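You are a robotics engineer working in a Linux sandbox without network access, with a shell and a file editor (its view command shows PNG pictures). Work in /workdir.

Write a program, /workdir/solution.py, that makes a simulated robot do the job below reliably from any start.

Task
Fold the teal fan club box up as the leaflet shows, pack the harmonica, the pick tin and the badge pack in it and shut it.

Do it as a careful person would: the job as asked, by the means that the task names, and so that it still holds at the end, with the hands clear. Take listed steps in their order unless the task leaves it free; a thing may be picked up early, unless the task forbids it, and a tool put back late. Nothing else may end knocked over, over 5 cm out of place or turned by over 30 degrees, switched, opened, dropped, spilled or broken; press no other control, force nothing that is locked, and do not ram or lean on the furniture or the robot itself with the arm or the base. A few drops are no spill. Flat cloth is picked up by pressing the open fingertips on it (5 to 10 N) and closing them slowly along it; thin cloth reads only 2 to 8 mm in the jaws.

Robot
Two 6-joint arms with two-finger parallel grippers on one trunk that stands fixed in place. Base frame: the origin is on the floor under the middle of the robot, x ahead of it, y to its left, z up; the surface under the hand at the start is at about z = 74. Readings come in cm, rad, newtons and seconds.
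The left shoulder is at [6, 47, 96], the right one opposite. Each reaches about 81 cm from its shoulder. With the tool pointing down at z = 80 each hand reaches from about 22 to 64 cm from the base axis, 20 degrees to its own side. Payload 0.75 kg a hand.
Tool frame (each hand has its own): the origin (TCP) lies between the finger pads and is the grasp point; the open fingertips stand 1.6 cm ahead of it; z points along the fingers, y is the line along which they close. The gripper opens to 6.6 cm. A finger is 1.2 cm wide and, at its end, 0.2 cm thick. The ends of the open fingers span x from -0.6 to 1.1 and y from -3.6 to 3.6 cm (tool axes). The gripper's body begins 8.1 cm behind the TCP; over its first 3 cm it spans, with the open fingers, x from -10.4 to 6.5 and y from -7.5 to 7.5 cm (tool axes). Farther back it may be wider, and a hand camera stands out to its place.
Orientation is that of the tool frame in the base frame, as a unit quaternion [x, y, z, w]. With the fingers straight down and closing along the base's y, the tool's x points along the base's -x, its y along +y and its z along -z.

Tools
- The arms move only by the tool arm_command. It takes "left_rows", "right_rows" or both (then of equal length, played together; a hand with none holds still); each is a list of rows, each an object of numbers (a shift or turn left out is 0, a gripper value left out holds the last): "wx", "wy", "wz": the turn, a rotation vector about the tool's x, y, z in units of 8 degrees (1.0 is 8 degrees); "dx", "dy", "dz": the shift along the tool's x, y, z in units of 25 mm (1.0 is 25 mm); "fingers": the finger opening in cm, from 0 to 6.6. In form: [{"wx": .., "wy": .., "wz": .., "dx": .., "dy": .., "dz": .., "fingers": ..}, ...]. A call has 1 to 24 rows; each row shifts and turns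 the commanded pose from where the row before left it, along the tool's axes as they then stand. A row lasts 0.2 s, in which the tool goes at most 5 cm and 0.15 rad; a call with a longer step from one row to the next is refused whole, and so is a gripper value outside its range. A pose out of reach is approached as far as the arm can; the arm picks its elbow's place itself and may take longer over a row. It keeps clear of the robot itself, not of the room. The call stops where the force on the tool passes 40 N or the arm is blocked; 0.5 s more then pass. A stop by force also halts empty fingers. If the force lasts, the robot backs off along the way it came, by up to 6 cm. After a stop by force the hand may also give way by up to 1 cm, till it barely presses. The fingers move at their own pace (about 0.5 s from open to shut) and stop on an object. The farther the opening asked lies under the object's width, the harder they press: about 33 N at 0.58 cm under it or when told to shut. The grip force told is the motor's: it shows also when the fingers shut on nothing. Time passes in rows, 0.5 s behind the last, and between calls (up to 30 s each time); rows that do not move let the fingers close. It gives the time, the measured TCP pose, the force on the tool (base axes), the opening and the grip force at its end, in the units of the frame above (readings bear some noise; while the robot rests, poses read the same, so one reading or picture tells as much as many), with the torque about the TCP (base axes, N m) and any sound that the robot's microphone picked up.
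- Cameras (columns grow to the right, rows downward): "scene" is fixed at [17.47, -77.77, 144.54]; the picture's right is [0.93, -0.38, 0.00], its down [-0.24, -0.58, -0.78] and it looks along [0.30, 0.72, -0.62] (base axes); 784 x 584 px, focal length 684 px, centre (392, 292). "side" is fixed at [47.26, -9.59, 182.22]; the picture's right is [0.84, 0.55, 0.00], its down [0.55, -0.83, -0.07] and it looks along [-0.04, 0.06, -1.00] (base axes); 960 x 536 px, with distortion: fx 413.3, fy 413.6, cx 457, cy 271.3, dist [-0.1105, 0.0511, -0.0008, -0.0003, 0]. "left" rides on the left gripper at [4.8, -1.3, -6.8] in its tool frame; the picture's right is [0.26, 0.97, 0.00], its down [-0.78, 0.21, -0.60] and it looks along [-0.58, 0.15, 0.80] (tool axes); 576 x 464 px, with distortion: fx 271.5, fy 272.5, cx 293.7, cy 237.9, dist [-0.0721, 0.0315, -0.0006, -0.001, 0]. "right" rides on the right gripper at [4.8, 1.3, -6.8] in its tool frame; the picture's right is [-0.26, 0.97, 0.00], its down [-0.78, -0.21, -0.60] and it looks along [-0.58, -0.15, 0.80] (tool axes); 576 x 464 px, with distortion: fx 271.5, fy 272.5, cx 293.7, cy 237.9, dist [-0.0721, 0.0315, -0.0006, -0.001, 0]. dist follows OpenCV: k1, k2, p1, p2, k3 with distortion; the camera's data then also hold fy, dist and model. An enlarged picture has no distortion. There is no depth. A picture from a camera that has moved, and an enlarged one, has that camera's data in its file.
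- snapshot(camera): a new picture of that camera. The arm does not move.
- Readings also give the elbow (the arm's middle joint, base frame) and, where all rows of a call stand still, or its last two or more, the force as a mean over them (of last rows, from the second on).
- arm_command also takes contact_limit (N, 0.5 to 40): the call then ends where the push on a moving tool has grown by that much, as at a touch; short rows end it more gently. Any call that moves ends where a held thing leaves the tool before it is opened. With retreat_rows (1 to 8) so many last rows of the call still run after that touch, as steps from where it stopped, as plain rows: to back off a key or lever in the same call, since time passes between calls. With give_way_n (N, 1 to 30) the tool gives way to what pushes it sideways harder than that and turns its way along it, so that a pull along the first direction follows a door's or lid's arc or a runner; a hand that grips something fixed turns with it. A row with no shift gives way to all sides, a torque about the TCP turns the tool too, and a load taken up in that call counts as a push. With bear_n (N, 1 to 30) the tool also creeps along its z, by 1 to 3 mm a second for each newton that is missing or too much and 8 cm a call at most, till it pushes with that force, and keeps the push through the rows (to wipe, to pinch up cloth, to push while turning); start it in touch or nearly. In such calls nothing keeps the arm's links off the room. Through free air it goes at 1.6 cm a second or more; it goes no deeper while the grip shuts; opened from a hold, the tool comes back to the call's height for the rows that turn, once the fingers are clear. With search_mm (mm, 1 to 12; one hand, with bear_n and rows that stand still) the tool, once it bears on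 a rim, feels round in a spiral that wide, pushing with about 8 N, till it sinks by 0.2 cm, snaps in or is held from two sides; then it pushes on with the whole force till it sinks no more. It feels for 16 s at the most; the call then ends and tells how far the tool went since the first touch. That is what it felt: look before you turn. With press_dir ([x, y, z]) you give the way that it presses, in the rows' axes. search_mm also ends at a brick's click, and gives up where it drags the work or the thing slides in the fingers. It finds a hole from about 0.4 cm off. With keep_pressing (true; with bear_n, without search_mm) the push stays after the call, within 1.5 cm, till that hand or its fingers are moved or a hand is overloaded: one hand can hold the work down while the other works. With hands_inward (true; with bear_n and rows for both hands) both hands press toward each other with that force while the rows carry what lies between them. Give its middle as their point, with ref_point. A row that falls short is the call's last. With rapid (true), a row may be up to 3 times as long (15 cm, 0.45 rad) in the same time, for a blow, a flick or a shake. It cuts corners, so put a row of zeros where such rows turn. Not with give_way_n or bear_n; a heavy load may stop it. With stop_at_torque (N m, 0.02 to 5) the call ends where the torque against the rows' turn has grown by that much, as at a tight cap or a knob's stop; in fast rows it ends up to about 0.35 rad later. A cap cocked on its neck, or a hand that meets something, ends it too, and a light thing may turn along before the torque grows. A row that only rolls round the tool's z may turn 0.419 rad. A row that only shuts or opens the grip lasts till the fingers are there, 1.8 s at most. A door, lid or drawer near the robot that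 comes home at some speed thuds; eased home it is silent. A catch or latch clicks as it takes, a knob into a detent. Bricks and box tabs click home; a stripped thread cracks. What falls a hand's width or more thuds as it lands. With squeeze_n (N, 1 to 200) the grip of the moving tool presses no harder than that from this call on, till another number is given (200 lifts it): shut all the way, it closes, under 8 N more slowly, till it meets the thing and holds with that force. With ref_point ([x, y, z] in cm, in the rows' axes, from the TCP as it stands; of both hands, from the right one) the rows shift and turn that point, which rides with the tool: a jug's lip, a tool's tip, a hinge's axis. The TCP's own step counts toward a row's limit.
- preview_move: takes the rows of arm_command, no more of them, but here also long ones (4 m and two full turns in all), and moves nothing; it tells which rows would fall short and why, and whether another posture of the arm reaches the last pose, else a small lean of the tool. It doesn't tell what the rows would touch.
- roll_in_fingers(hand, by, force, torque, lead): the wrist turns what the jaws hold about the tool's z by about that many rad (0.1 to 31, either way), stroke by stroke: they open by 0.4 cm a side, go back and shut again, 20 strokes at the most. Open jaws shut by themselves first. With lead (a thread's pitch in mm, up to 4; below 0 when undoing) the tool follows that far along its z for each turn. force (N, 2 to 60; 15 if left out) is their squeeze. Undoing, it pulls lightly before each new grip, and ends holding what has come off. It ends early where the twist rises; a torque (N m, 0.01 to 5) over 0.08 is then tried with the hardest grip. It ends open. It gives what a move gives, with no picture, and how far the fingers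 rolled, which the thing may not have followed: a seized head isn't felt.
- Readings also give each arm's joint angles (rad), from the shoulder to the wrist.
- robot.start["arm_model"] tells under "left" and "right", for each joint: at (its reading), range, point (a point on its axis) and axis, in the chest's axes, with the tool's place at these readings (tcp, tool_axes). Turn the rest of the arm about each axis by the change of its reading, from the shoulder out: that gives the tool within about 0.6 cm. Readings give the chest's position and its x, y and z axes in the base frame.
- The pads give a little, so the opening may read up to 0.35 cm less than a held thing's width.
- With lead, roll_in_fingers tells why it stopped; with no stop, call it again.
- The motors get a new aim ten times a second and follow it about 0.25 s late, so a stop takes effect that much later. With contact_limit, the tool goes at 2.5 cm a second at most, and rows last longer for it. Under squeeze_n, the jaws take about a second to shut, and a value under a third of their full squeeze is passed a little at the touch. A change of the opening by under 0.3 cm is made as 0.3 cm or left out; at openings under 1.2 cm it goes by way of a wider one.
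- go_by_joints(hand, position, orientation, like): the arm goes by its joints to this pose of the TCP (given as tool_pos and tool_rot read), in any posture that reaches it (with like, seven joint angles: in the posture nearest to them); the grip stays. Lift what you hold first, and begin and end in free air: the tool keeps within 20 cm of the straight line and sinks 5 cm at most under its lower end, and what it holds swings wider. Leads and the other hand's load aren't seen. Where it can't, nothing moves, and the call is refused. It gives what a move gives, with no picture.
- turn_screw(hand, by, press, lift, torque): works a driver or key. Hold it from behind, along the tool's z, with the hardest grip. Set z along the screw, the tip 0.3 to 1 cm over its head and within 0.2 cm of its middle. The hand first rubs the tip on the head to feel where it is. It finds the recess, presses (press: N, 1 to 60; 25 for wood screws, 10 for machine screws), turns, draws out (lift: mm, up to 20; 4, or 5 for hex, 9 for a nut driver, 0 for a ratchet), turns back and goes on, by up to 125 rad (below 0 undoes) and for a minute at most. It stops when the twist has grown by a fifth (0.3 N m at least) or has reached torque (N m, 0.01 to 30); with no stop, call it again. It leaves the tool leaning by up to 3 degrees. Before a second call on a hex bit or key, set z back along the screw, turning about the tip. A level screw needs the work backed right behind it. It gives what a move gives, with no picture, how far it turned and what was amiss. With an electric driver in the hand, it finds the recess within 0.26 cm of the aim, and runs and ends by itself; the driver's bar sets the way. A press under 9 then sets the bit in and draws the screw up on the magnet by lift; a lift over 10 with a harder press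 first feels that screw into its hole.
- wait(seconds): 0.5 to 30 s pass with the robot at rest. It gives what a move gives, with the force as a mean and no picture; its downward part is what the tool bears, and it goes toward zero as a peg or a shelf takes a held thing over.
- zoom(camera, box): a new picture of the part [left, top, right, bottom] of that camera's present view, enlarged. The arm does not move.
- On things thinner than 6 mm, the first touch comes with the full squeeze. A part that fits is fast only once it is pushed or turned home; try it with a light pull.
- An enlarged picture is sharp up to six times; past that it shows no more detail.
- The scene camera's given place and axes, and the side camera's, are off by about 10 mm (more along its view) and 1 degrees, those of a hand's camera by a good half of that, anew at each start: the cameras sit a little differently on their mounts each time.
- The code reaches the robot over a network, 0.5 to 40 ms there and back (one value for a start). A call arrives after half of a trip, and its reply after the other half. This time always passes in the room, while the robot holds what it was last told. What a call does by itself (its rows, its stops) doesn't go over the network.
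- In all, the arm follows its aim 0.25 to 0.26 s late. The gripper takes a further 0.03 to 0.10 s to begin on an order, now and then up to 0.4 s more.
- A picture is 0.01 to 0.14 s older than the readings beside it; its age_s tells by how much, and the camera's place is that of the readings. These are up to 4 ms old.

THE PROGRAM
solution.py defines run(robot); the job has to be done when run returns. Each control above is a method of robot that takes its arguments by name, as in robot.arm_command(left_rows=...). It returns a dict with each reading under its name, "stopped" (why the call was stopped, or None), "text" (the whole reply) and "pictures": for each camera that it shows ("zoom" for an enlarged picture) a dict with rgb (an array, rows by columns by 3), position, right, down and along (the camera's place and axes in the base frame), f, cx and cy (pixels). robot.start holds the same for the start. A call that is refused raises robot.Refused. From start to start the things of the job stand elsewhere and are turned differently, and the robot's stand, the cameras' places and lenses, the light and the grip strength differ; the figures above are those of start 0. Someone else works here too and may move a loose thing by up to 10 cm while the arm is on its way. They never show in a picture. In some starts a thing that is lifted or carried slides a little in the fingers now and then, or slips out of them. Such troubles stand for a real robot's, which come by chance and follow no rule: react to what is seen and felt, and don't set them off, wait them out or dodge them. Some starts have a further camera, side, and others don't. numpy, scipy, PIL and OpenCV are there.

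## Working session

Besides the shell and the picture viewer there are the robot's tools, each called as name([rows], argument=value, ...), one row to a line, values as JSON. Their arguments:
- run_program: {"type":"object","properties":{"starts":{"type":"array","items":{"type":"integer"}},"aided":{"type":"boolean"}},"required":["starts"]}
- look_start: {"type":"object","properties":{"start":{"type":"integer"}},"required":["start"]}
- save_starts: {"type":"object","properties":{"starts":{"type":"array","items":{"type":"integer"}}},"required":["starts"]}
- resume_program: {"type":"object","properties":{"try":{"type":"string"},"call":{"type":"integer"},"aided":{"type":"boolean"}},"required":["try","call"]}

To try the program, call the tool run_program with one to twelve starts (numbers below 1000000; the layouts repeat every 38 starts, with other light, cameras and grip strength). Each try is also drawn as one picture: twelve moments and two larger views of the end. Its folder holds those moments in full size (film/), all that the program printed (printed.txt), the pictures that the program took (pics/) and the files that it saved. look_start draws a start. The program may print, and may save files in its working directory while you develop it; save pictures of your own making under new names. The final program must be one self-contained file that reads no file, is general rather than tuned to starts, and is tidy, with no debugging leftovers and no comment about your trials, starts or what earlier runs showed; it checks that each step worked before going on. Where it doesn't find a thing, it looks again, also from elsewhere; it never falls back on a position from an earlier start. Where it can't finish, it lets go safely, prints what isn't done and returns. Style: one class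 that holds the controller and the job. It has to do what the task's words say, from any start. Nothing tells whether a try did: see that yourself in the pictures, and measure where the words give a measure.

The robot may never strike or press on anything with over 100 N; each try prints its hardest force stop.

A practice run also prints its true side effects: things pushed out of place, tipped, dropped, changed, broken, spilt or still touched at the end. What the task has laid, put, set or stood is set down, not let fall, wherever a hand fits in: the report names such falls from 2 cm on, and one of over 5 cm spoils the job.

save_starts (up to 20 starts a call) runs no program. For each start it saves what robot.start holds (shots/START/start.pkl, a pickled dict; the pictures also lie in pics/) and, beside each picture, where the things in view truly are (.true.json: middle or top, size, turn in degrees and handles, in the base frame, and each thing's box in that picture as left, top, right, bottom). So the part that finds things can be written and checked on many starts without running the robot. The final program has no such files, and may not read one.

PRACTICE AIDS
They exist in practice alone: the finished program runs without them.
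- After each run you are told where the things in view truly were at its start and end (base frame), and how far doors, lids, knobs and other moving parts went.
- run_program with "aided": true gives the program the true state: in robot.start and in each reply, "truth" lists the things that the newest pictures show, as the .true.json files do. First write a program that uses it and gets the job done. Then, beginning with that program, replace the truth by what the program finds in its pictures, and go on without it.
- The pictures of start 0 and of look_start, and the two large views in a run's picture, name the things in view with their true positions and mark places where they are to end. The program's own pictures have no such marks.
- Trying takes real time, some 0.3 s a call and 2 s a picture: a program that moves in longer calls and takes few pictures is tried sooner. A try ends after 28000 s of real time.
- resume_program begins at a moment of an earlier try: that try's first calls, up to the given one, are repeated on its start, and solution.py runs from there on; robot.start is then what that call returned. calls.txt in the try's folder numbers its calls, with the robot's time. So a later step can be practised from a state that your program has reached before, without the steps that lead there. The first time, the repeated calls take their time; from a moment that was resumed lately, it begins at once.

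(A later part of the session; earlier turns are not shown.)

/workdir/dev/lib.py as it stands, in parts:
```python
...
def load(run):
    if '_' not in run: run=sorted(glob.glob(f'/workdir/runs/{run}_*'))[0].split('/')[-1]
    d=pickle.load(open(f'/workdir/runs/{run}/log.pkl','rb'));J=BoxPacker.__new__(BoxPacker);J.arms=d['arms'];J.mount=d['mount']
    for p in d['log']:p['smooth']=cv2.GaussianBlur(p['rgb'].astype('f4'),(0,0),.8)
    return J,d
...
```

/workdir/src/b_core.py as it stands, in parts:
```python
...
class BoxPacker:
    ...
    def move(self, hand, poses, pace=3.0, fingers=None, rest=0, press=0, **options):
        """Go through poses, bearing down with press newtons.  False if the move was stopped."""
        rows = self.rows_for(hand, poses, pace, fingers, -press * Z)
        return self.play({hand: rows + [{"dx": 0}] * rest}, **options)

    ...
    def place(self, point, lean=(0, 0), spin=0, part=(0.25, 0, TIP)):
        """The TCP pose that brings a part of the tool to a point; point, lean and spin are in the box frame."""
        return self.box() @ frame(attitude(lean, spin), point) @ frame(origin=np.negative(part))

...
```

```bash
cd /workdir && cat src/b_core.py
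```

```text
# Layout of the estimate: box (x, y, yaw), fold angles, joint and camera-mount errors of each
# arm, errors of the fixed cameras, and the jitter of the newest picture.
BOX, FOLDS = slice(0, 3), slice(3, 17)
ERRORS = {"left": slice(17, 29), "right": slice(29, 41), "scene": slice(41, 47), "side": slice(47, 53)}
JITTER = slice(53, 59)
ARM_SPREAD = [0.015, 0.015, 0.015, 0.05, 0.05, 0.05] + [0.45] * 3 + [0.01] * 3
FIXED_SPREAD = [1.2, 1.2, 2.0, 0.018, 0.018, 0.018]
JITTER_SPREAD = np.array([0.04] * 3 + [0.002] * 3)
JOINTS = [0, 1, 3, 4, 5, 6]
STIFFNESS = np.array([60, 240, 260, 70, 300, 30])  # of the joints, N m per rad
# Silhouette of a finger in the tool frame (y from its inner tip), as straight pieces.
FINGER_LINES = np.array([[(1.32, 1.34, -0.9), (0.8, 0.2, 1.67)], [(0.55, 0.01, 1.67), (-0.17, 0.0, 1.67)],
                         [(-0.17, 0.0, 1.67), (-1.11, 0.26, -0.9)]])


class BoxPacker:
    def __init__(self, robot):
        self.robot = robot
        self.reading = robot.start
        self.arms = {}
        for hand in HANDS:
            model = robot.start["arm_model"][hand]
            self.arms[hand] = {
                "rest": np.array(model["at"])[JOINTS],
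                "range": np.array(model["range"])[JOINTS],
                "points": np.array(model["point"])[JOINTS] + robot.start["chest position"],
                "axes": np.array([unit(model["axis"][k]) for k in JOINTS]),
                "tool": frame(Rotation.from_matrix(np.transpose(model["tool_axes"])).as_matrix(),
                              np.add(model["tcp"], robot.start["chest position"]))}
        self.mount = {hand: inverse(self.read_pose(hand)) @ read_picture(robot.start["pictures"][hand])["pose"]
                      for hand in HANDS}
        self.command = {hand: self.read_pose(hand) for hand in HANDS}
        self.aim = {hand: self.read_joints(hand) for hand in HANDS}
        self.slack = {hand: np.zeros(6) for hand in HANDS}
        self.learnt = {hand: np.zeros((2, 6)) for hand in HANDS}
        self.fixed_cameras = [name for name in ("scene", "side") if name in robot.start["pictures"]]
        self.state = np.zeros(59)
        self.cover = np.diag(np.square([3, 3, 4] + [0.3] * 14 + ARM_SPREAD * 2 + FIXED_SPREAD * 2 + [1] * 6))

    # ------------------------------------------------------------ kinematics

    def read_pose(self, hand):
        return frame(Rotation.from_quat(self.reading[hand + "_tool_rot"]).as_matrix(),
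                     self.reading[hand + "_tool_pos"])

    def read_joints(self, hand):
        return np.array(self.reading[hand + "_joint angles"])[JOINTS]

    def forward(self, hand, joints):
        """Tool pose and Jacobian at these joint angles."""
        arm, chain, points, axes = self.arms[hand], np.eye(4), [], []
        for point, axis, angle in zip(arm["points"], arm["axes"], joints - arm["rest"]):
            points.append(carry(chain, point))
            axes.append(chain[:3, :3] @ axis)
            chain = chain @ about(point, turn(axis * angle))
        tool = chain @ arm["tool"]
        return tool, np.hstack([np.cross(axes, tool[:3, 3] - points), axes]).T

    def solve(self, hand, pose, seed):
        """Joint angles near seed that reach pose, or None."""
        joints = seed.copy()
        for _ in range(30):
            tool, jacobian = self.forward(hand, joints)
            miss = np.r_[pose[:3, 3] - tool[:3, 3], rotvec(pose[:3, :3] @ tool[:3, :3].T)]
            if abs(miss[:3]).max() < 0.002 and abs(miss[3:]).max() < 1e-4:
                return joints
            step = np.linalg.lstsq(jacobian, miss, rcond=None)[0]
            joints += step * min(1, 0.4 / abs(step).max())
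            joints[2] = max(joints[2], 0.2)
        return None

    def joint_errors(self, hand):
        return self.state[ERRORS[hand]][:6]

    def tool(self, hand):
        """Where the tool truly is."""
        joints = self.read_joints(hand)
        return (self.forward(hand, joints + self.joint_errors(hand))[0] @ inverse(self.forward(hand, joints)[0])
                @ self.read_pose(hand))

    def posture(self, hand, pose):
        """True joint angles for pose with the elbow up and the wrist unflipped, or None if out of range."""
        arm = self.arms[hand]
        wrist = carry(pose, [0, 0, -20]) - arm["points"][1]
        home = arm["points"][4] - arm["points"][1]
        swing = np.radians(wrap(np.degrees(np.arctan2(wrist[1], wrist[0]) - np.arctan2(home[1], home[0]))))
        seed = np.array([arm["rest"][0] + swing * arm["axes"][0, 2], 0.6, 1.2, 0, 1.3, 0])
        start = self.forward(hand, seed)[0]
        seed[5] += np.radians(wrap(lean_and_spin(pose[:3, :3])[1] - lean_and_spin(start[:3, :3])[1])) \
            * np.sign(arm["axes"][5, 2])
        joints = self.solve(hand, pose, seed)
        if joints is None:
            return None
        joints[5] = np.radians(wrap(np.degrees(joints[5])))
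        return joints if self.in_range(hand, joints, 0.12) and joints[2] > 0.4 else None

    def in_range(self, hand, joints, margin):
        low, high = self.arms[hand]["range"].T
        return ((joints - self.joint_errors(hand) > low + margin) & (joints - self.joint_errors(hand) < high - margin)).all()

    # ------------------------------------------------------------ motion

    def play(self, rows, **options):
        """Send rows ({hand: list}) in calls of at most 24."""
        count = max(map(len, rows.values()))
        for first in range(0, count, 24):
            part = {hand + "_rows": (some + [{"dx": 0}] * (count - len(some)))[first:first + 24]
                    for hand, some in rows.items()}
            self.reading = self.robot.arm_command(**part, **options)
            if self.reading["stopped"] or "out of reach" in self.reading["text"]:
                for hand in rows:
                    self.aim[hand], self.slack[hand] = self.read_joints(hand), np.zeros(6)
                    self.command[hand] = self.forward(hand, self.aim[hand] + self.softness(hand, self.aim[hand]).mean(0))[0]
                return False
        return True

    def rows_to(self, hand, joints):
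        """Rows that take the commanded pose to these read joint angles."""
        goal, rows = self.forward(hand, joints)[0], []
        whole = inverse(self.command[hand]) @ goal
        count = int(max(np.linalg.norm(whole[:3, 3]) / 4.9, np.linalg.norm(rotvec(whole[:3, :3])) / 0.148)) + 1
        for left in range(count, 0, -1):
            rest = inverse(self.command[hand]) @ goal
            shift, spin = rest[:3, 3] / left, rotvec(rest[:3, :3]) / left
            rows.append(dict(zip(("dx", "dy", "dz", "wx", "wy", "wz"), map(float, np.r_[shift / 2.5, np.degrees(spin) / 8]))))
            self.command[hand] = self.command[hand] @ twist(np.r_[shift, spin])
        return rows

    def trace(self, hand, poses, pace):
        """True joint angles, one set a row, along straight lines through poses."""
        joints = self.aim[hand] + self.joint_errors(hand)
        last, track = self.forward(hand, joints)[0], []
        for pose in poses:
            (lean_a, spin_a), (lean_b, spin_b) = lean_and_spin(last[:3, :3]), lean_and_spin(pose[:3, :3])
            spin = wrap(spin_b - spin_a)
            limit = self.arms[hand]["range"][5, 1]
            end = self.posture(hand, pose)
            if end is not None and abs(end[5] - joints[5] - np.radians(spin) * np.sign(self.arms[hand]["axes"][5, 2])) > limit:
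                spin -= 360 * np.sign(spin)
            swing = np.radians(np.hypot(np.linalg.norm(lean_b - lean_a), spin))
            count = int(max(np.linalg.norm(pose[:3, 3] - last[:3, 3]) / pace, swing / min(0.13, 0.08 * pace))) + 1
            for share in np.arange(1, count + 1) / count:
                step = frame(attitude(lean_a + share * (lean_b - lean_a), spin_a + share * spin),
                             last[:3, 3] + share * (pose[:3, 3] - last[:3, 3]))
                joints = self.solve(hand, step, joints)
                if joints is None or not self.in_range(hand, joints, 0.03):
                    raise Trouble(f"the {hand} hand cannot reach {np.round(step[:3, 3], 1)} {joints}")
                track.append(joints)
            last = pose
        return track

    def softness(self, hand, joints):
        """The lead that each joint needs over its aim while it turns down, and while it turns up."""
        wrist = carry(self.forward(hand, joints)[0], [0, 0, -14]) - self.arms[hand]["points"][1]
        load = np.hypot(*wrist[:2]) / 50
        sag = np.radians([0, -1.0 * load, -0.45, 0, -0.05, 0])
        drag = np.radians([0.16, 0.35 + 0.45 * load, 0.36, 0.12, 0.18, 0.15])
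        return np.array([sag - drag, sag + drag]) + self.learnt[hand]

    def rows_at(self, hand, joints, force=np.zeros(3)):
        """Rows to these read joint angles, led for friction and for a force (N, base axes) to be exerted."""
        self.aim[hand] = joints
        low, high = self.softness(hand, joints)
        lead = (low + high + self.slack[hand] * (high - low)) / 2
        lead += self.forward(hand, joints)[1][:3].T @ force / 100 / STIFFNESS
        return self.rows_to(hand, joints + lead)

    def rows_for(self, hand, poses, pace=3.0, fingers=None, force=np.zeros(3)):
        """Rows through true poses."""
        rows = []
        for joints in self.trace(hand, poses, pace):
            joints = joints - self.joint_errors(hand)
            self.slack[hand] = np.clip(self.slack[hand] + (joints - self.aim[hand]) / np.radians(0.12), -1, 1)
            rows += self.rows_at(hand, joints, force)
        if fingers is not None:
            rows[0]["fingers"] = float(fingers)
        return rows

    def move(self, hand, poses, pace=3.0, fingers=None, rest=0, press=0, **options):
        """Go through poses, bearing down with press newtons.  False if the move was stopped."""
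        rows = self.rows_for(hand, poses, pace, fingers, -press * Z)
        return self.play({hand: rows + [{"dx": 0}] * rest}, **options)

    def lag(self, hand):
        """From the TCP to its aim, in base axes."""
        return self.forward(hand, self.aim[hand])[0][:3, 3] - self.read_pose(hand)[:3, 3]

    def settle(self, hand, tolerance=0.1):
        """In free air, work off what friction has left between the tool and its aim."""
        for _ in range(4):
            if np.linalg.norm(self.lag(hand)) < tolerance:
                break
            miss = self.aim[hand] - self.read_joints(hand)
            self.learnt[hand] += 0.8 * miss * [self.slack[hand] == -1, self.slack[hand] == 1]
            self.slack[hand] = np.where(abs(miss) > 0.001, np.sign(miss), self.slack[hand])
            self.play({hand: self.rows_at(hand, self.aim[hand]) + [{"dx": 0}]})

    def synchronise(self, hand):
        """In free air, make the robot's commanded pose a known one."""
        self.aim[hand], self.slack[hand] = self.read_joints(hand), np.zeros(6)
        self.learnt[hand] = np.zeros((2, 6))
        pose = self.forward(hand, self.aim[hand] + self.softness(hand, self.aim[hand]).mean(0))[0]
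        self.reading = self.robot.go_by_joints(hand=hand, position=pose[:3, 3].tolist(),
                                               orientation=Rotation.from_matrix(pose[:3, :3]).as_quat().tolist())
        self.command[hand] = pose

    def grip(self, hand, opening, rows=3, **options):
        self.play({hand: [{"fingers": float(opening)}] * rows}, **options)

    def width(self, hand):
        return self.reading[hand + "_grip_width"]

    def squeeze(self, hand):
        return self.reading[hand + "_grasp_force"]

    # ------------------------------------------------------------ the estimate

    def box(self, state=None):
        x, y, yaw = (self.state if state is None else state)[BOX]
        return frame(rot(Z, yaw), (x, y, TABLE + HALF))

    def fold(self, name):
        return self.state[3 + CREASES.index(name)]

    def frames(self, state=None):
        state = self.state if state is None else state
        return panel_frames(self.box(state), state[FOLDS])

    def forget(self, index, spread, value=None):
        """Widen one entry of the estimate, after something may have moved it."""
        self.cover[index, index] += spread ** 2
        if value is not None:
            self.state[index] = value

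    def expect(self, name, angle, spread):
        self.forget(3 + CREASES.index(name), spread, angle)

    def loosen_box(self, shift, yaw):
        for index, spread in enumerate((shift, shift, yaw)):
            self.forget(index, spread)

    def camera(self, picture, state=None):
        """Where the camera of this picture truly was."""
        state = self.state if state is None else state
        name, pose = picture["camera"], picture["pose"]
        errors = state[ERRORS[name]]
        if name in HANDS:
            joints = picture["joints"]
            pose = self.forward(name, joints + errors[:6])[0] @ inverse(self.forward(name, joints)[0]) @ pose
        return pose @ twist(errors[-6:])

    def label(self, name, data):
        picture = dict(read_picture(data), camera=name)
        if name in HANDS:
            picture["joints"] = self.read_joints(name)
        return picture

    def snap(self, name):
        return self.label(name, self.robot.snapshot(camera=name)["pictures"][name])

    def slopes(self, picture, state, points, normals, panels):
        """Derivatives, by the state, of where points on the panels fall along the pixel normals."""
        pose = self.camera(picture, state) @ twist(state[JITTER])
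        here = project(picture, pose, points)
        pull = np.column_stack([((project(picture, pose, points + 1e-3 * axis) - here) * normals).sum(1) / 1e-3
                                for axis in np.eye(3)])
        moment = np.cross(points, pull)
        slopes, frames = np.zeros((len(points), len(state))), self.frames(state)
        slopes[:, :2] = pull[:, :2]
        slopes[:, 2] = np.radians(np.cross(points - frames[0, :3, 3], pull)[:, 2])
        for k, name in enumerate(CREASES):
            point, axis = carry(frames[k + 1], PANELS[name][1]), frames[k + 1, :3, :3] @ PANELS[name][2]
            slopes[:, 3 + k] = np.radians(np.cross(points - point, pull) @ axis) * CARRIES[k, panels]
        for k in np.r_[ERRORS[picture["camera"]], JITTER]:
            nudged = state.copy()
            nudged[k] += 1e-5
            change = (self.camera(picture, nudged) @ twist(nudged[JITTER]) @ inverse(pose) - np.eye(4)) / 1e-5
            slopes[:, k] = -pull @ change[:3, 3] - moment @ change[(2, 0, 1), (1, 2, 0)]
        return slopes

    def track(self, picture):
        """Fit the estimate to the card's edges in a picture.  Gives the number of edge points that fit."""
        prior, cover = self.state.copy(), self.cover.copy()
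        prior[JITTER], cover[JITTER], cover[:, JITTER] = 0, 0, 0
        cover[JITTER, JITTER] = np.diag(JITTER_SPREAD ** 2)
        trust, state, width = np.linalg.inv(cover), prior.copy(), None
        for shrink in (1, 0.7, 0.45, 0.3, 0.18, 0.1, 0, 0):
            frames = self.frames(state)
            index, local, pixels, normals, behind = visible_edges(
                picture, self.camera(picture, state) @ twist(state[JITTER]), frames)
            index, local, pixels, normals = (a[behind < 0] for a in (index, local, pixels, normals))
            if len(index) < 12:
                return 0
            panels = EDGE_PANEL[index]

            def placed(guess):
                own = self.frames(guess)[panels]
                return np.einsum("nij,nj->ni", own[:, :3, :3], local) + own[:, :3, 3]

            slopes = self.slopes(picture, state, placed(state), normals, panels)
            width = np.sqrt(np.einsum("ni,ij,nj->n", slopes, cover, slopes))
            reach = max(3.0, shrink * min(50, 2 * np.percentile(width, 80)))
            found, offset = match_outline(picture, pixels, normals, reach)
            found &= abs(offset - slopes @ (prior - state)) < 3.5 * width + 2
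            if found.sum() < 12:
                return 0
            goal = pixels + offset[:, None] * normals
            for scale in np.maximum(0.7, reach / np.array([3, 5, 8])):
                pose = self.camera(picture, state) @ twist(state[JITTER])
                miss = ((project(picture, pose, placed(state)) - goal) * normals).sum(1)
                weight = found / (1 + (miss / scale) ** 2) / (2 * scale) ** 2
                total = trust + slopes.T @ (slopes * weight[:, None])
                state = state - np.linalg.solve(total, slopes.T @ (weight * miss) + trust @ (state - prior))
        self.state, self.cover = state, np.linalg.inv(total)
        return int((found & (abs(miss) < 1.5)).sum())

    def sight_fingers(self, picture):
        """Correct the hand camera's mount from where the open fingers show in its picture."""
        hand = picture["camera"]
        shares = np.linspace(0.15, 0.85, 6)[:, None, None]
        way = np.tile(FINGER_LINES[:, 1] - FINGER_LINES[:, 0], (6, 1))
        points = (FINGER_LINES[:, 0] + shares * way[:3]).reshape(-1, 3) + [0, self.reading[hand + "_grip_width"] / 2, 0]
        points, way = np.vstack([points, points * (1, -1, 1)]), np.vstack([way, way * (1, -1, 1)])
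        columns = np.r_[ERRORS[hand]][6:]
        prior, trust = self.state.copy(), np.linalg.inv(self.cover)

        def pixels_of(places, errors):
            return project(picture, self.mount[hand] @ twist(errors), places)

        state = prior.copy()
        for reach in (12, 8, 5, 3, 3):
            pixels = pixels_of(points, state[columns])
            normals = (pixels_of(points + 0.01 * way, state[columns]) - pixels)[:, ::-1] * (-1, 1)
            normals *= (np.sign(points[:, 1]) / np.linalg.norm(normals, axis=1))[:, None]
            steps = np.arange(-reach - 6, reach + 6.01, 0.5)
            green = colours_at(picture, pixels[:, None] + steps[None, :, None] * normals[:, None])[..., 1]
            offset, score = best_peak(np.gradient(gaussian_filter1d(green, 1.0, axis=1), axis=1),
                                      np.roll(green, -4, 1) > 1.5 * np.roll(green, 4, 1), steps, reach)
            if (score > 1).mean() < 0.7:
                return False
            slopes = np.zeros((len(points), len(state)))
            slopes[:, columns] = np.column_stack([((pixels_of(points, state[columns] + 1e-5 * nudge) - pixels)
                                                   * normals).sum(1) / 1e-5 for nudge in np.eye(6)])
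            weight = (score > 1) / (1 + (2 * offset / reach) ** 2) / 2.5 ** 2
            total = trust + slopes.T @ (slopes * weight[:, None])
            state = state + np.linalg.solve(total, slopes.T @ (weight * offset) - trust @ (state - prior))
        self.state, self.cover = state, np.linalg.inv(total)
        return True

    def place(self, point, lean=(0, 0), spin=0, part=(0.25, 0, TIP)):
        """The TCP pose that brings a part of the tool to a point; point, lean and spin are in the box frame."""
        return self.box() @ frame(attitude(lean, spin), point) @ frame(origin=np.negative(part))

    def locate_blank(self, pictures):
        evidence = np.zeros(MAP_SHAPE)
        for picture in pictures:
            colours = from_above(picture, self.camera(picture), TABLE)
            teal = tealness(colours)
            evidence += (teal > 0.12) * 1.0 - ((teal < -0.04) & (colours[..., 0] > 60))
        place, score = find_flat_blank(np.clip(evidence, -1, 1))
        self.state[BOX] = place
        return score
```

```bash
cd /workdir && cat src/c_job.py && cat dev/harness.py && cat dev/e6.py && cat dev/build.py && cat dev/pr.sh
```

```text
    # ------------------------------------------------------------ looking

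    def look(self, hand):
        return self.track(self.snap(hand))

    def tip(self, hand, side=0):
        """Box-frame place of the fingertip on that side of the tool, or of the point between both."""
        return carry(inverse(self.box()) @ self.tool(hand), (0.25, side * self.width(hand) / 2, TIP))

    def park(self, hand):
        sign = 1 if hand == "left" else -1
        high = self.tool(hand)
        high[2, 3] = max(high[2, 3], TABLE + 16)
        self.move(hand, [high, frame(attitude((0, 0), -20 * sign), (30, 30 * sign, 100))])

    def survey(self):
        """Find the blank, and learn each arm's errors by seeing it from several postures."""
        pictures = [self.label(name, self.robot.start["pictures"][name]) for name in self.fixed_cameras + list(HANDS)]
        self.locate_blank(pictures)
        for picture in pictures:
            self.track(picture)
        for hand in HANDS:
            self.synchronise(hand)
        self.park("left")
        self.study("right", [(-6, -6, 88, (0, 0), 0), (-6, 4, 86, (15, 15), -60), (-4, -12, 84, (25, -10), 40),
                             (-8, -2, 84, (-10, 20), 110), (-4, -14, 88, (0, 0), 170), (-8, 6, 83, (0, 30), 60)])

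    def study(self, hand, views):
        x, y = self.state[:2]
        for ahead, aside, z, lean, spin in views:
            self.move(hand, [frame(attitude(lean, spin), (np.clip(x + ahead, 30, 42), y + aside, z))], rest=2)
            self.look(hand)
        self.sight_fingers(self.snap(hand))

    # ------------------------------------------------------------ holding and sliding the box

    def bear_on(self, hand, pose, press):
        """Come down onto the card with the tool at pose, and bear on it."""
        self.move(hand, [frame(origin=0.6 * Z) @ pose], pace=1.5, rest=1)
        self.settle(hand, 0.15)
        self.move(hand, [pose], pace=0.5, rest=1, press=press)

    def lift_off(self, hand, height=8):
        pose = self.tool(hand)
        self.move(hand, [frame(origin=0.6 * Z) @ pose], pace=0.5)
        self.move(hand, [frame(origin=height * Z) @ pose])

    def slide_box(self, x, y, yaw=0, spot=(0, -4), lean=(0, 10)):
        """Press the open right fingertips on the floor and slide the box to a place."""
        for _ in range(3):
            self.move("right", [self.place((*spot, 12), lean, 90), self.place((*spot, 7), lean, 90)], fingers=OPEN, rest=1)
            self.look("right")
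            start, goal = self.state[BOX].copy(), np.array([x, y, yaw])
            if (abs(goal - start) < (1, 1, 2.5)).all():
                return
            hold = self.place((*spot, 0.25), lean, 90)
            self.bear_on("right", hold, 8)
            grasp = inverse(self.box()) @ self.tool("right")
            hold = inverse(self.box()) @ hold
            shares = np.linspace(0, 1, 9)[1:, None] ** (1, 0.6 if y < start[1] else 1.6, 1)
            self.move("right", [self.box(start + share * (goal - start)) @ hold for share in shares], 1.2, press=8, rest=2)
            moved = self.tool("right") @ inverse(grasp)
            self.state[BOX] = *moved[:2, 3], np.degrees(np.arctan2(moved[1, 0], moved[0, 0]))
            self.loosen_box(0.8, 3)
            self.lift_off("right", 4)
        raise Trouble("the box could not be slid into reach")

    # ------------------------------------------------------------ folding with one hand

    def astride(self, spot, out, spin, roll, width):
        """The pose with the inner fingertip on a spot; a positive roll lifts the finger that lies towards out."""
        inner = -np.sign(polar(spin + 90) @ out)
        part = (0.25, inner * (width / 2 + 0.25 * (roll > 0)), TIP)
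        return self.place((*(spot - 0.25 * (roll > 0) * out), 0.17), roll * out, spin, part)

    def peel(self, crease, out, spin, span, roll):
        """Pinch a flat panel between its edge and a fingertip that stands inside its crease, and roll it up."""
        spot = crease - (OPEN - span - 0.45) * out
        for tilt in (-2.7, -3.3, -2.2):
            self.move("right", [frame(origin=4 * Z) @ self.astride(spot, out, spin, tilt, OPEN)], fingers=OPEN, rest=1)
            self.look("right")
            self.bear_on("right", self.astride(spot, out, spin, tilt, OPEN), 7)
            self.move("right", [self.astride(spot + 0.3 * out, out, spin, tilt, OPEN - 0.7)], 0.5, span, 4, 13, squeeze_n=12)
            self.note("pinch")
            inner = -np.sign(polar(spin + 90) @ out)
            here, width = self.tip("right", inner)[:2], self.width("right")
            held = self.squeeze("right") > 3 and self.move("right", [self.astride(here, out, spin, 20, width)], 0.8, press=17)
            self.note("20")
            if held and self.squeeze("right") > 1.5:
                self.move("right", [self.astride(here, out, spin, roll, width - 0.2)], 0.8, span - 0.35, press=17)
                self.note("top")
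                return here
            self.loosen_box(0.5, 1)
            self.lift_off("right", 3)
            self.synchronise("right")
        raise Trouble("a panel could not be lifted off the table")

    def raise_side(self, name):
        """Ratchet a side up with the right hand, then clamp it and bend it well past upright."""
        out = np.array([1.0 if name == "far" else -1.0, 0])
        crease, spin = 8.15 * out, 90
        spot, roll = self.peel(crease, out, spin, 5.0, 46), 46
        for _ in range(4):
            width = self.width("right")
            self.move("right", [self.astride(spot, out, spin, roll - 24, width)], 1.2, press=10)
            wide = min(OPEN, width + 1.5)
            self.move("right", [self.astride(spot, out, spin, roll - 28, wide), self.astride(spot, out, spin, 0, wide)],
                      1.2, wide, press=10)
            self.note("rest")
            self.grip("right", 0, 8, squeeze_n=8)
            self.note("closed")
            spot, width = self.tip("right", out[0])[:2], self.width("right")
            roll = 44 if width < 1 else 48
            self.move("right", [self.astride(spot, out, spin, roll, width)], 1.0, press=14, rest=1)
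            self.note("rolled")
            if width < 1:
                break
        else:
            raise Trouble(f"the {name} side could not be raised")
        self.move("right", [self.astride(spot, out, spin, 0, width)], 1.2, press=8)
        self.move("right", [self.astride(spot, out, spin, 0, 4)], 0.6, 4, press=4)
        self.state[:2] += self.box()[:2, :2] @ (spot + 0.25 * out - crease)
        self.loosen_box(0.6, 2)
        self.expect(name, 68, 6)
        self.lift_off("right")
        self.synchronise("right")
        self.look("right")
        self.note("done")

import pickle, base64, zlib, traceback, time
np.set_printoptions(precision=2, suppress=True, linewidth=220)
SHORT = {'right side':'near','left side':'far','right front ear':'near front ear','left front ear':'far front ear','right back ear':'near back ear','left back ear':'far back ear','front wall':'front','wall top':'top','inner wall':'inner','back wall':'back','lid':'lid','lid flap':'flap','right lid wing':'near wing','left lid wing':'far wing'}
class Proxy:
    def __init__(s, robot, n0=0):
        s.r, s.start, s.Refused, s.n, s.truth, s.fresh = robot, robot.start, robot.Refused, n0, {}, {}
        s.take(robot.start)
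    def take(s, r):
        if 'truth' in r:
            s.fresh = {}
            for o in r['truth']:
                n = o['name'].replace('teal fan club box', '').strip() or 'box'
                s.truth[SHORT.get(n, n)] = s.fresh[SHORT.get(n, n)] = o
    def __getattr__(s, name):
        def f(**k):
            s.n += 1
            r = getattr(s.r, name)(**k); s.take(r)
            if r.get('stopped'): print('   STOPPED call', s.n, r['stopped'])
            for l in r['text'].split('\n'):
                if any(w in l.lower() for w in ('sound', 'click', 'thud', 'hear', 'short', 'crack')): print('   NOTE call', s.n, l[:200])
            return r
        return f
class Dev(BoxPacker):
    def __init__(s, robot, saved=None):
        s.log, s.moves = [], []
        if saved:
            s.__dict__.update(pickle.loads(zlib.decompress(base64.b64decode(saved)))); s.robot = Proxy(robot, s.n0)
            if 'slack' not in s.__dict__: s.slack={h:np.zeros(6) for h in HANDS}; s.learnt={h:np.zeros((2,6)) for h in HANDS}
        else:
            BoxPacker.__init__(s, Proxy(robot))
    def checkpoint(s, name):
        s.n0 = s.robot.n
        d = {k: v for k, v in s.__dict__.items() if k not in ('robot', 'log', 'moves')}
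        d['reading'] = {k: v for k, v in s.reading.items() if k not in ('pictures', 'truth')}
        pickle.dump(d, open(f'ck_{name}.pkl', 'wb')); print('== checkpoint', name, 'call', s.n0, 't', s.reading['time'])
    def play(s, rows, **o):
        ok = BoxPacker.play(s, rows, **o)
        for h in rows: s.moves.append((s.robot.n, h, s.aim[h].copy(), s.slack[h].copy(), s.read_joints(h), s.read_pose(h), s.command[h].copy(), s.reading[h+'_ft_force']+s.reading[h+'_ft_torque']))
        return ok
    def snap(s, name):
        p = BoxPacker.snap(s, name); p['call'] = s.robot.n
        s.log.append(dict({k: v for k, v in p.items() if k != 'smooth'}, state=s.state.copy(), cover=s.cover.copy(), truth=dict(s.robot.fresh), reading={k: v for k, v in s.reading.items() if k not in ('pictures', 'truth', 'text')}))
        return p
    def track(s, p, *a, **k):
        n = BoxPacker.track(s, p, *a, **k)
        if s.log and s.log[-1].get('call') == p.get('call'): s.log[-1].update(after=s.state.copy(), n=n)
        return n
    def tr(s, tag=''):
        t = s.robot.fresh; b = t.get('box')
        print('  ', tag, 'call', s.robot.n, 'true', b and (b['centre'], wrap(b['yaw']+180), b['tilt']), {k: round(t[k]['now']) for k in CREASES if k in t and abs(t[k]['now']) >= .5}, 'est', s.state[BOX])
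    def cheat(s):
        for k in CREASES:
            if k in s.robot.fresh: s.state[3+CREASES.index(k)] = s.robot.fresh[k]['now']
    def say(s, hand, tag='', point=(0, 0, TIP)):
        T = s.tool(hand); A = s.forward(hand, s.aim[hand]+s.joint_errors(hand))[0]; I = inverse(s.box())
        print('  ', tag, hand, 'aim', carry(I@A, point), 'is', carry(I@T, point), 'F', np.array(s.reading[hand+'_ft_force'])@s.box()[:3,:3], 'w', s.reading[hand+'_grip_width'], s.reading[hand+'_grasp_force'])
    def peek(s, tag, hand='right', part=(0.25, 0, TIP), cam='scene'):
        s.snap(cam); t = s.robot.fresh; b = t.get('box'); T = s.tool(hand); A = s.forward(hand, s.aim[hand]+s.joint_errors(hand))[0]; I = inverse(s.box())
        print(' ', tag, s.robot.n, b and (*b['centre'], wrap(b['yaw']+180), b['tilt']), {k: round(t[k]['now'],1) for k in CREASES if k in t and abs(t[k]['now']) >= .7}, 'aim', carry(I@A, part), 'is', carry(I@T, part), 'F', (np.array(s.reading[hand+'_ft_force'])@s.box()[:3,:3]).round(0), 'w', s.reading[hand+'_grip_width'], s.reading[hand+'_grasp_force'])
    def dump(s):
        pickle.dump(dict(log=s.log, moves=s.moves, arms=s.arms, mount=s.mount), open('log.pkl', 'wb'))
def run(robot):
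    j = Dev(robot, SAVED)
    try: experiment(j)
    except Exception: print(traceback.format_exc())
    j.dump(); print('\n' * 3000)
def note(s, tag, hand='right'):
    if 'truth' in s.reading or s.robot.truth:
        s.snap(getattr(s, 'notecam', 'scene')); t = s.robot.fresh; b = t.get('box')
    else: t = {}; b = None
    A = s.forward(hand, s.aim[hand]+s.joint_errors(hand))[0]; I = inverse(s.box())
    print(' ', tag, s.robot.n, b and (*b['centre'], wrap(b['yaw']+180), b['tilt']), {k: round(t[k]['now'],1) for k in CREASES if k in t and abs(t[k]['now']) >= 1.5}, 'aim', carry(I@A, (.25,0,TIP)), 'is', s.tip(hand), 'F', (np.array(s.reading[hand+'_ft_force'])@s.box()[:3,:3]).round(0), 'w', s.width(hand), s.squeeze(hand))
Dev.note = note
def est(s): print('   est', s.state[BOX], {k: round(s.fold(k),1) for k in CREASES if abs(s.fold(k)) > 1.5})
Dev.est = est
def experiment(j):
    j.survey();j.tr()
    j.slide_box(36,-21);j.note('slid');j.est()
    j.checkpoint('slid')
    j.raise_side('far');j.est()
    j.slide_box(40,-21);j.note('slid');j.est()
    j.raise_side('near');j.est()
    j.checkpoint('sides')
import sys,glob,base64,zlib
# build.py exp.py [checkpoint.pkl]  |  build.py final
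src=''.join(open(f).read() for f in sorted(glob.glob('/workdir/src/*.py')))
if sys.argv[1]!='final':
    saved=base64.b64encode(zlib.compress(open(sys.argv[2],'rb').read())).decode() if len(sys.argv)>2 else None
    src+=open('/workdir/dev/harness.py').read()+f'SAVED={saved!r}\n'+open(sys.argv[1]).read()
compile(src,'s','exec');open('/workdir/solution.py','w').write(src)
#!/bin/bash
# print the newest run's output
n=$(ls /workdir/runs | tail -1 | cut -c1-3)
for d in /workdir/runs/${n}_*; do echo "#### $d"; grep -v '^$' $d/printed.txt | tail -n ${1:-80}; done; date
```

run_program(starts=[2], aided=true)

```text
start 2: the program ran to its end; ended at 55 s after 39 calls; force stops 0; side effects: none; picture: runs/019_start2/film.png
truly, at the start (base frame, cm): teal fan club box middle [39.8, -9.8, 74.1], turned 174.0 degrees; harmonica middle [49.1, 19.6, 75.8], turned 95.0 degrees; teal fan club box inside top [39.8, -9.9, 74.3], turned 174.0 degrees; pick tin middle [41.1, 18.8, 75.8], turned 95.0 degrees; badge pack middle [31.6, 18.0, 75.9], turned 95.0 degrees; teal fan club box right side middle [29.2, -8.7, 74.1], turned to -0.0 degrees (shut 90.0, open 0.0); teal fan club box right front ear middle [30.3, 2.5, 74.1], turned to -0.0 degrees (shut 90.0, open 0.0); teal fan club box right back ear middle [28.1, -19.8, 74.1], turned to 0.0 degrees (shut 90.0, open 0.0); picking board middle [39.6, 18.7, 74.4], turned 95.0 degrees; teal fan club box front wall middle [40.9, 1.3, 74.1], turned to -0.0 degrees (shut 90.0, open 0.0); teal fan club box back wall middle [38.7, -20.9, 74.1], turned to -0.0 degrees (shut 90.0, open 0.0); teal fan club box wall top middle [41.2, 4.2, 74.1], turned to -0.0 degrees (shut 90.0, open 0.0); teal fan club box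 inner wall middle [41.5, 7.0, 74.1], turned to 0.0 degrees (shut 90.0, open 0.0); teal fan club box left side middle [50.4, -10.8, 74.1], turned to -0.0 degrees (shut 90.0, open 0.0); teal fan club box right lid wing middle [28.0, -30.9, 74.1], turned to 0.0 degrees (shut 90.0, open 0.0); teal fan club box left front ear middle [51.5, 0.4, 74.1], turned to -0.0 degrees (shut 90.0, open 0.0)
truly, at the end (base frame, cm): teal fan club box middle [35.1, -20.7, 74.1], turned 180.0 degrees; harmonica middle [49.1, 19.6, 75.8], turned 95.0 degrees; teal fan club box inside top [35.1, -20.9, 74.3], turned 180.0 degrees; pick tin middle [41.1, 18.8, 75.8], turned 95.0 degrees; badge pack middle [31.6, 18.0, 75.9], turned 95.0 degrees; teal fan club box back wall middle [35.1, -31.9, 74.1], turned to 0.0 degrees (shut 90.0, open 0.0); teal fan club box left side middle [45.8, -20.7, 74.2], turned to 0.2 degrees (shut 90.0, open 0.0); teal fan club box right side middle [24.4, -20.7, 74.2], turned to 0.2 degrees (shut 90.0, open 0.0); teal fan club box left back ear middle [45.8, -31.8, 74.2], turned to 0.2 degrees (shut 90.0, open 0.0); teal fan club box right back ear middle [24.5, -31.8, 74.2], turned to 0.1 degrees (shut 90.0, open 0.0); teal fan club box front wall middle [35.1, -9.5, 74.2], turned to 0.0 degrees (shut 90.0, open 0.0); teal fan club box lid middle [35.1, -42.5, 74.1], turned to -0.0 degrees (shut 90.0, open 0.0); teal fan club box wall top middle [35.1, -6.7, 74.2], turned to 0.0 degrees (shut 90.0, open 0.0); teal fan club box left front ear middle [45.8, -9.4, 74.2], turned to 0.0 degrees (shut 90.0, open 0.0); teal fan club box right front ear middle [24.5, -9.4, 74.2], turned to 0.0 degrees (shut 90.0, open 0.0); teal fan club box left lid wing middle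 [44.7, -42.8, 74.2], turned to 0.0 degrees (shut 90.0, open 0.0)
truly, parts that move: teal fan club box right side turns from 90 (shut) to 0 (open) degrees: -0 at the start, -0 to 0.2 on the way, 0.2 at the end; teal fan club box right front ear turns from 90 (shut) to 0 (open) degrees: -0 at the start, -0 to -0 on the way, 0 at the end; teal fan club box right back ear turns from 90 (shut) to 0 (open) degrees: 0 at the start, 0 to 0.1 on the way, 0.1 at the end; teal fan club box front wall turns from 90 (shut) to 0 (open) degrees: -0 at the start, -0 to -0 on the way, 0 at the end; teal fan club box back wall turns from 90 (shut) to 0 (open) degrees: -0 at the start, -0 to 0.1 on the way, 0 at the end; teal fan club box wall top turns from 90 (shut) to 0 (open) degrees: -0 at the start, -0 to -0 on the way, 0 at the end; teal fan club box inner wall turns from 90 (shut) to 0 (open) degrees: 0 at the start, 0 to 0 on the way, 0 at the end; teal fan club box left side turns from 90 (shut) to 0 (open) degrees: -0 at the start, -0 to 0.2 on the way, 0.2 at the end
```

```bash
cd /workdir && dev/pr.sh; cat runs/019_start2/calls.txt | cut -c1-200
```

```text
#### /workdir/runs/019_start2
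    call 16 true ([39.8, -9.8, 74.1], -6.0, 0) {} est [40.75 -9.67 -5.72]
Traceback (most recent call last):
  File "solution.py", line 856, in run
    try: experiment(j)
         ~~~~~~~~~~^^^
  File "solution.py", line 871, in experiment
    j.slide_box(36,-21);j.note('slid');j.est()
    ~~~~~~~~~~~^^^^^^^^
  File "solution.py", line 729, in slide_box
    raise Trouble("the box could not be slid into reach")
<run_path>.Trouble: the box could not be slid into reach
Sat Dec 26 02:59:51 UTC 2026
1 1.6 s go_by_joints
2 2.4 s go_by_joints
3 4.1 s arm_command
4 6.4 s arm_command
5 6.4 s snapshot
6 9.3 s arm_command
7 9.3 s snapshot
8 13.2 s arm_command
9 13.2 s snapshot
10 16.7 s arm_command
11 16.7 s snapshot
12 19.5 s arm_command
13 19.6 s snapshot
14 23.8 s arm_command
15 23.8 s snapshot
16 24.0 s snapshot
17 26.1 s arm_command
18 26.1 s snapshot
19 28.0 s arm_command
20 29.1 s arm_command
21 32.7 s arm_command
22 33.6 s arm_command
23 34.5 s arm_command
24 36.3 s arm_command
25 36.3 s snapshot
26 38.1 s arm_command
27 39.1 s arm_command
28 40.0 s arm_command
29 41.1 s arm_command
30 43.7 s arm_command
31 44.6 s arm_command
32 45.5 s arm_command
33 47.3 s arm_command
34 47.3 s snapshot
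35 49.1 s arm_command
36 50.2 s arm_command
37 52.8 s arm_command
38 53.7 s arm_command
39 54.6 s arm_command
```

View /workdir/runs/019_start2/film.png

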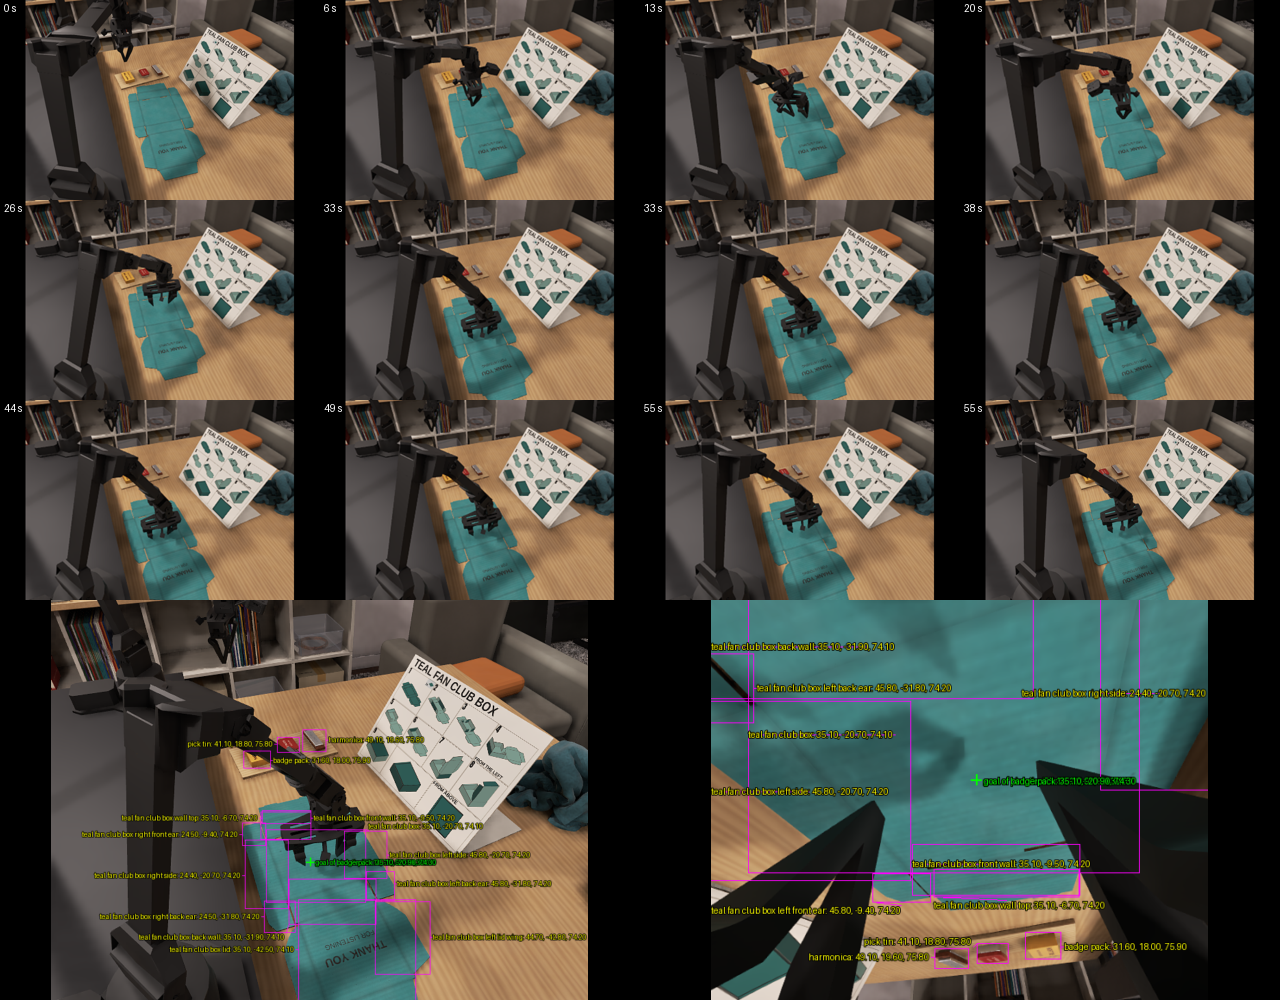

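```bash
cd /workdir && cat dev/lib.py; python3 -c "
import pickle,numpy as np
np.set_printoptions(precision=2,suppress=True,linewidth=200)
L=pickle.load(open('runs/019_start2/log.pkl','rb'))
for p in L['log']:
    b=p['truth'].get('box')
    print(p['call'],p['camera'],p.get('n'),p['state'][:3],p.get('after',p['state'])[:3],b and (b['centre'],b['yaw']-180), np.degrees(p.get('after',p['state'])[29:35]))
for m in L['moves']:
    print(m[0],m[1],m[5][:3,3],np.degrees(m[2]-m[4]),np.array(m[7]))
"
```

```text
import pickle,json,types,time,sys,glob
exec(''.join(open(f).read() for f in sorted(glob.glob('/workdir/src/*.py'))))
np.set_printoptions(precision=2,suppress=True,linewidth=220)
def load(run):
    if '_' not in run: run=sorted(glob.glob(f'/workdir/runs/{run}_*'))[0].split('/')[-1]
    d=pickle.load(open(f'/workdir/runs/{run}/log.pkl','rb'));J=BoxPacker.__new__(BoxPacker);J.arms=d['arms'];J.mount=d['mount']
    for p in d['log']:p['smooth']=cv2.GaussianBlur(p['rgb'].astype('f4'),(0,0),.8)
    return J,d
def draw(J,pic,state,col=(0,0,255),im=None):
    if im is None: im=(255*(pic['rgb'][...,::-1]/255.)**.7).astype('u1').copy()
    F=J.frames(state);i,l,px,n,b=visible_edges(pic,J.camera(pic,state),F)
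    for p in px:cv2.circle(im,tuple((p*16).round().astype(int)),14,col,-1,cv2.LINE_AA,4)
    return im
5 right 130 [40.98 -9.43 -5.94] [40.83 -9.72 -5.95] ([39.8, -9.8, 74.1], -6.0) [ 0.44 -0.04  0.53 -0.49 -3.27  0.69]
7 right 165 [40.83 -9.72 -5.95] [40.68 -9.55 -5.8 ] ([39.8, -9.8, 74.1], -6.0) [-0.16 -0.    0.05 -0.37 -2.49  0.05]
9 right 109 [40.68 -9.55 -5.8 ] [40.85 -9.67 -5.61] ([39.8, -9.8, 74.1], -6.0) [-0.24 -0.06 -0.07 -0.47 -2.33 -0.19]
11 right 88 [40.85 -9.67 -5.61] [40.67 -9.66 -5.77] ([39.8, -9.8, 74.1], -6.0) [-0.08 -0.08  0.14 -0.59 -2.38  0.22]
13 right 91 [40.67 -9.66 -5.77] [40.65 -9.74 -5.72] ([39.8, -9.8, 74.1], -6.0) [-0.1  -0.12  0.22 -0.6  -2.37  0.21]
15 right 87 [40.65 -9.74 -5.72] [40.58 -9.75 -5.74] ([39.8, -9.8, 74.1], -6.0) [-0.07 -0.18  0.38 -0.58 -2.46  0.26]
16 right None [40.58 -9.75 -5.74] [40.58 -9.75 -5.74] ([39.8, -9.8, 74.1], -6.0) [-0.07 -0.18  0.38 -0.58 -2.46  0.26]
18 right 113 [40.75 -9.67 -5.72] [40.7  -9.71 -5.73] ([39.8, -9.8, 74.1], -6.0) [-0.08  0.18  0.04 -0.64 -2.42 -0.05]
25 right 125 [ 36.27 -20.47  -0.84] [ 37.17 -18.1   -1.01] ([36.3, -18.1, 74.1], -1.0) [-0.08  0.2   0.01 -0.64 -2.42 -0.08]
34 right 93 [ 36.12 -20.62   0.44] [ 36.54 -19.91  -0.41] ([35.7, -20.0, 74.1], -1.0) [-0.08  0.21  0.   -0.64 -2.42 -0.1 ]
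3 left [ 29.85  30.4  100.12] [-0.2  -0.03  0.41  0.15 -0.36 -0.43] [ 4.4  -3.4   2.8   0.03  0.13  0.03]
4 right [ 34.54 -16.18  88.31] [ 0.14 -0.42  0.58 -0.11 -0.05  0.2 ] [ 0.6   1.4   3.   -0.07  0.15 -0.02]
6 right [34.8  -6.29 85.75] [-0.04 -0.08 -0.24  0.02  0.26  0.01] [-3.5  -4.4   0.8  -0.13  0.13  0.  ]
8 right [ 36.61 -22.    84.02] [-0.02 -0.05  0.08 -0.24  0.16  0.18] [ 3.    4.8  -3.9   0.17  0.02  0.03]
10 right [ 32.02 -11.64  83.92] [-0.03  0.04 -0.32  0.02  0.41  0.2 ] [-4.2  -3.4   0.9   0.01 -0.15 -0.04]
12 right [ 36.18 -23.65  88.05] [-0.12  0.23 -0.21  0.03  0.29 -0.4 ] [ 5.3   3.6  -1.4   0.13 -0.11 -0.05]
14 right [32.22 -3.47 82.73] [-0.09 -0.32  0.22  0.35 -0.07 -0.12] [-3.4  -5.2   1.7  -0.09  0.11  0.14]
17 right [ 39.6  -13.85  82.84] [-0.05 -0.3   0.42 -0.15 -0.15  0.13] [ 1.6   0.8   3.3  -0.14  0.11  0.03]
19 right [ 39.52 -13.92  76.6 ] [ 0.06 -0.2   0.05 -0.25  0.1   0.39] [ 0.6   0.9   3.7  -0.1   0.13  0.03]
20 right [ 39.41 -14.09  76.08] [-0.05  0.04 -0.17 -0.04 -0.25  0.18] [-7.4  -5.8  18.6  -0.15 -0.39 -0.1 ]
21 right [ 35.29 -24.71  76.05] [-0.35 -0.32  0.31 -0.33  0.26 -0.6 ] [ 3.8   4.7   2.2   0.02  0.23 -0.1 ]
22 right [ 35.29 -24.71  76.45] [-0.18 -0.26  0.04  0.36  0.2  -0.38] [-1.2  -1.1  -4.    0.06 -0.14 -0.08]
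23 right [ 35.3  -24.59  80.04] [-0.23 -0.15  0.19  0.34  0.02 -0.3 ] [-1.3  -0.3  -3.5   0.08 -0.16 -0.07]
24 right [ 35.34 -24.63  82.82] [-0.05 -0.08 -0.12  0.15  0.11 -0.16] [ 2.1   0.5   3.6  -0.09  0.16  0.07]
26 right [ 36.22 -22.35  76.59] [ 0.06 -0.17 -0.22 -0.06  0.02  0.26] [-4.1  -3.6   3.5  -0.09  0.12  0.06]
27 right [ 36.42 -22.23  76.65] [ 0.06 -0.28  0.18 -0.06  0.13  0.09] [-0.7  -0.5  -4.7   0.01  0.09  0.01]
28 right [ 36.28 -22.26  76.78] [-0.05  0.12 -0.22  0.05  0.19  0.09] [ 4.    2.2  -4.7   0.06 -0.15  0.01]
29 right [ 36.07 -22.36  76.09] [-0.05  0.05 -0.39  0.02 -0.06 -0.29] [-1.9  -4.1  18.   -0.29 -0.27 -0.08]
30 right [ 35.11 -24.84  76.07] [-0.35 -0.28  0.22 -0.04 -0.15 -0.04] [ 5.5   4.6  -0.1  -0.05  0.1   0.02]
31 right [ 35.17 -24.78  76.68] [-0.23  0.01  0.22  0.65  0.01 -0.4 ] [-0.7  -0.6  -4.4   0.1  -0.16 -0.07]
32 right [ 35.08 -24.79  80.1 ] [-0.29  0.12 -0.04  0.32  0.07 -0.07] [-1.   -0.2  -4.4   0.12 -0.12 -0.05]
33 right [ 35.29 -24.64  82.76] [-0.26 -0.19 -0.06  0.03  0.28 -0.01] [ 1.8   1.    2.5  -0.07  0.08  0.04]
35 right [ 35.8  -23.95  76.74] [ 0.02 -0.3   0.43  0.11 -0.38  0.09] [-3.6  -3.5   3.4  -0.06  0.15  0.05]
36 right [ 35.85 -23.96  76.06] [ 0.02 -0.32  0.43  0.25 -0.2  -0.18] [-2.3  -3.5  13.4  -0.16  0.19  0.06]
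37 right [ 35.19 -24.84  76.06] [-0.46 -0.29  0.46  0.48 -0.14 -1.06] [ 5.8   4.5   0.7  -0.06  0.2   0.03]
38 right [ 35.34 -24.84  76.63] [ 0.08 -0.13  0.09  0.13  0.22 -0.08] [-1.   -0.6  -5.5   0.06 -0.15 -0.08]
39 right [ 35.32 -24.81  80.03] [-0.04 -0.07  0.06  0.    0.34 -0.02] [-0.8  -0.3  -5.1   0.09 -0.12 -0.06]
```

```bash
cd /workdir && python3 - <<'E'
s=open('src/c_job.py').read()
s=s.replace("for _ in range(3):\n            self.move(\"right\", [self.place((*spot, 12)","for _ in range(5):\n            self.move(\"right\", [self.place((*spot, 12)")
s=s.replace("< (1, 1, 2.5)","< (1.3, 1.3, 3)")
s=s.replace("1.2, press=8, rest=2)","1.2, press=14, rest=1)")
open('src/c_job.py','w').write(s)
E
python3 dev/build.py dev/e6.py
```

```text
(no output)
```

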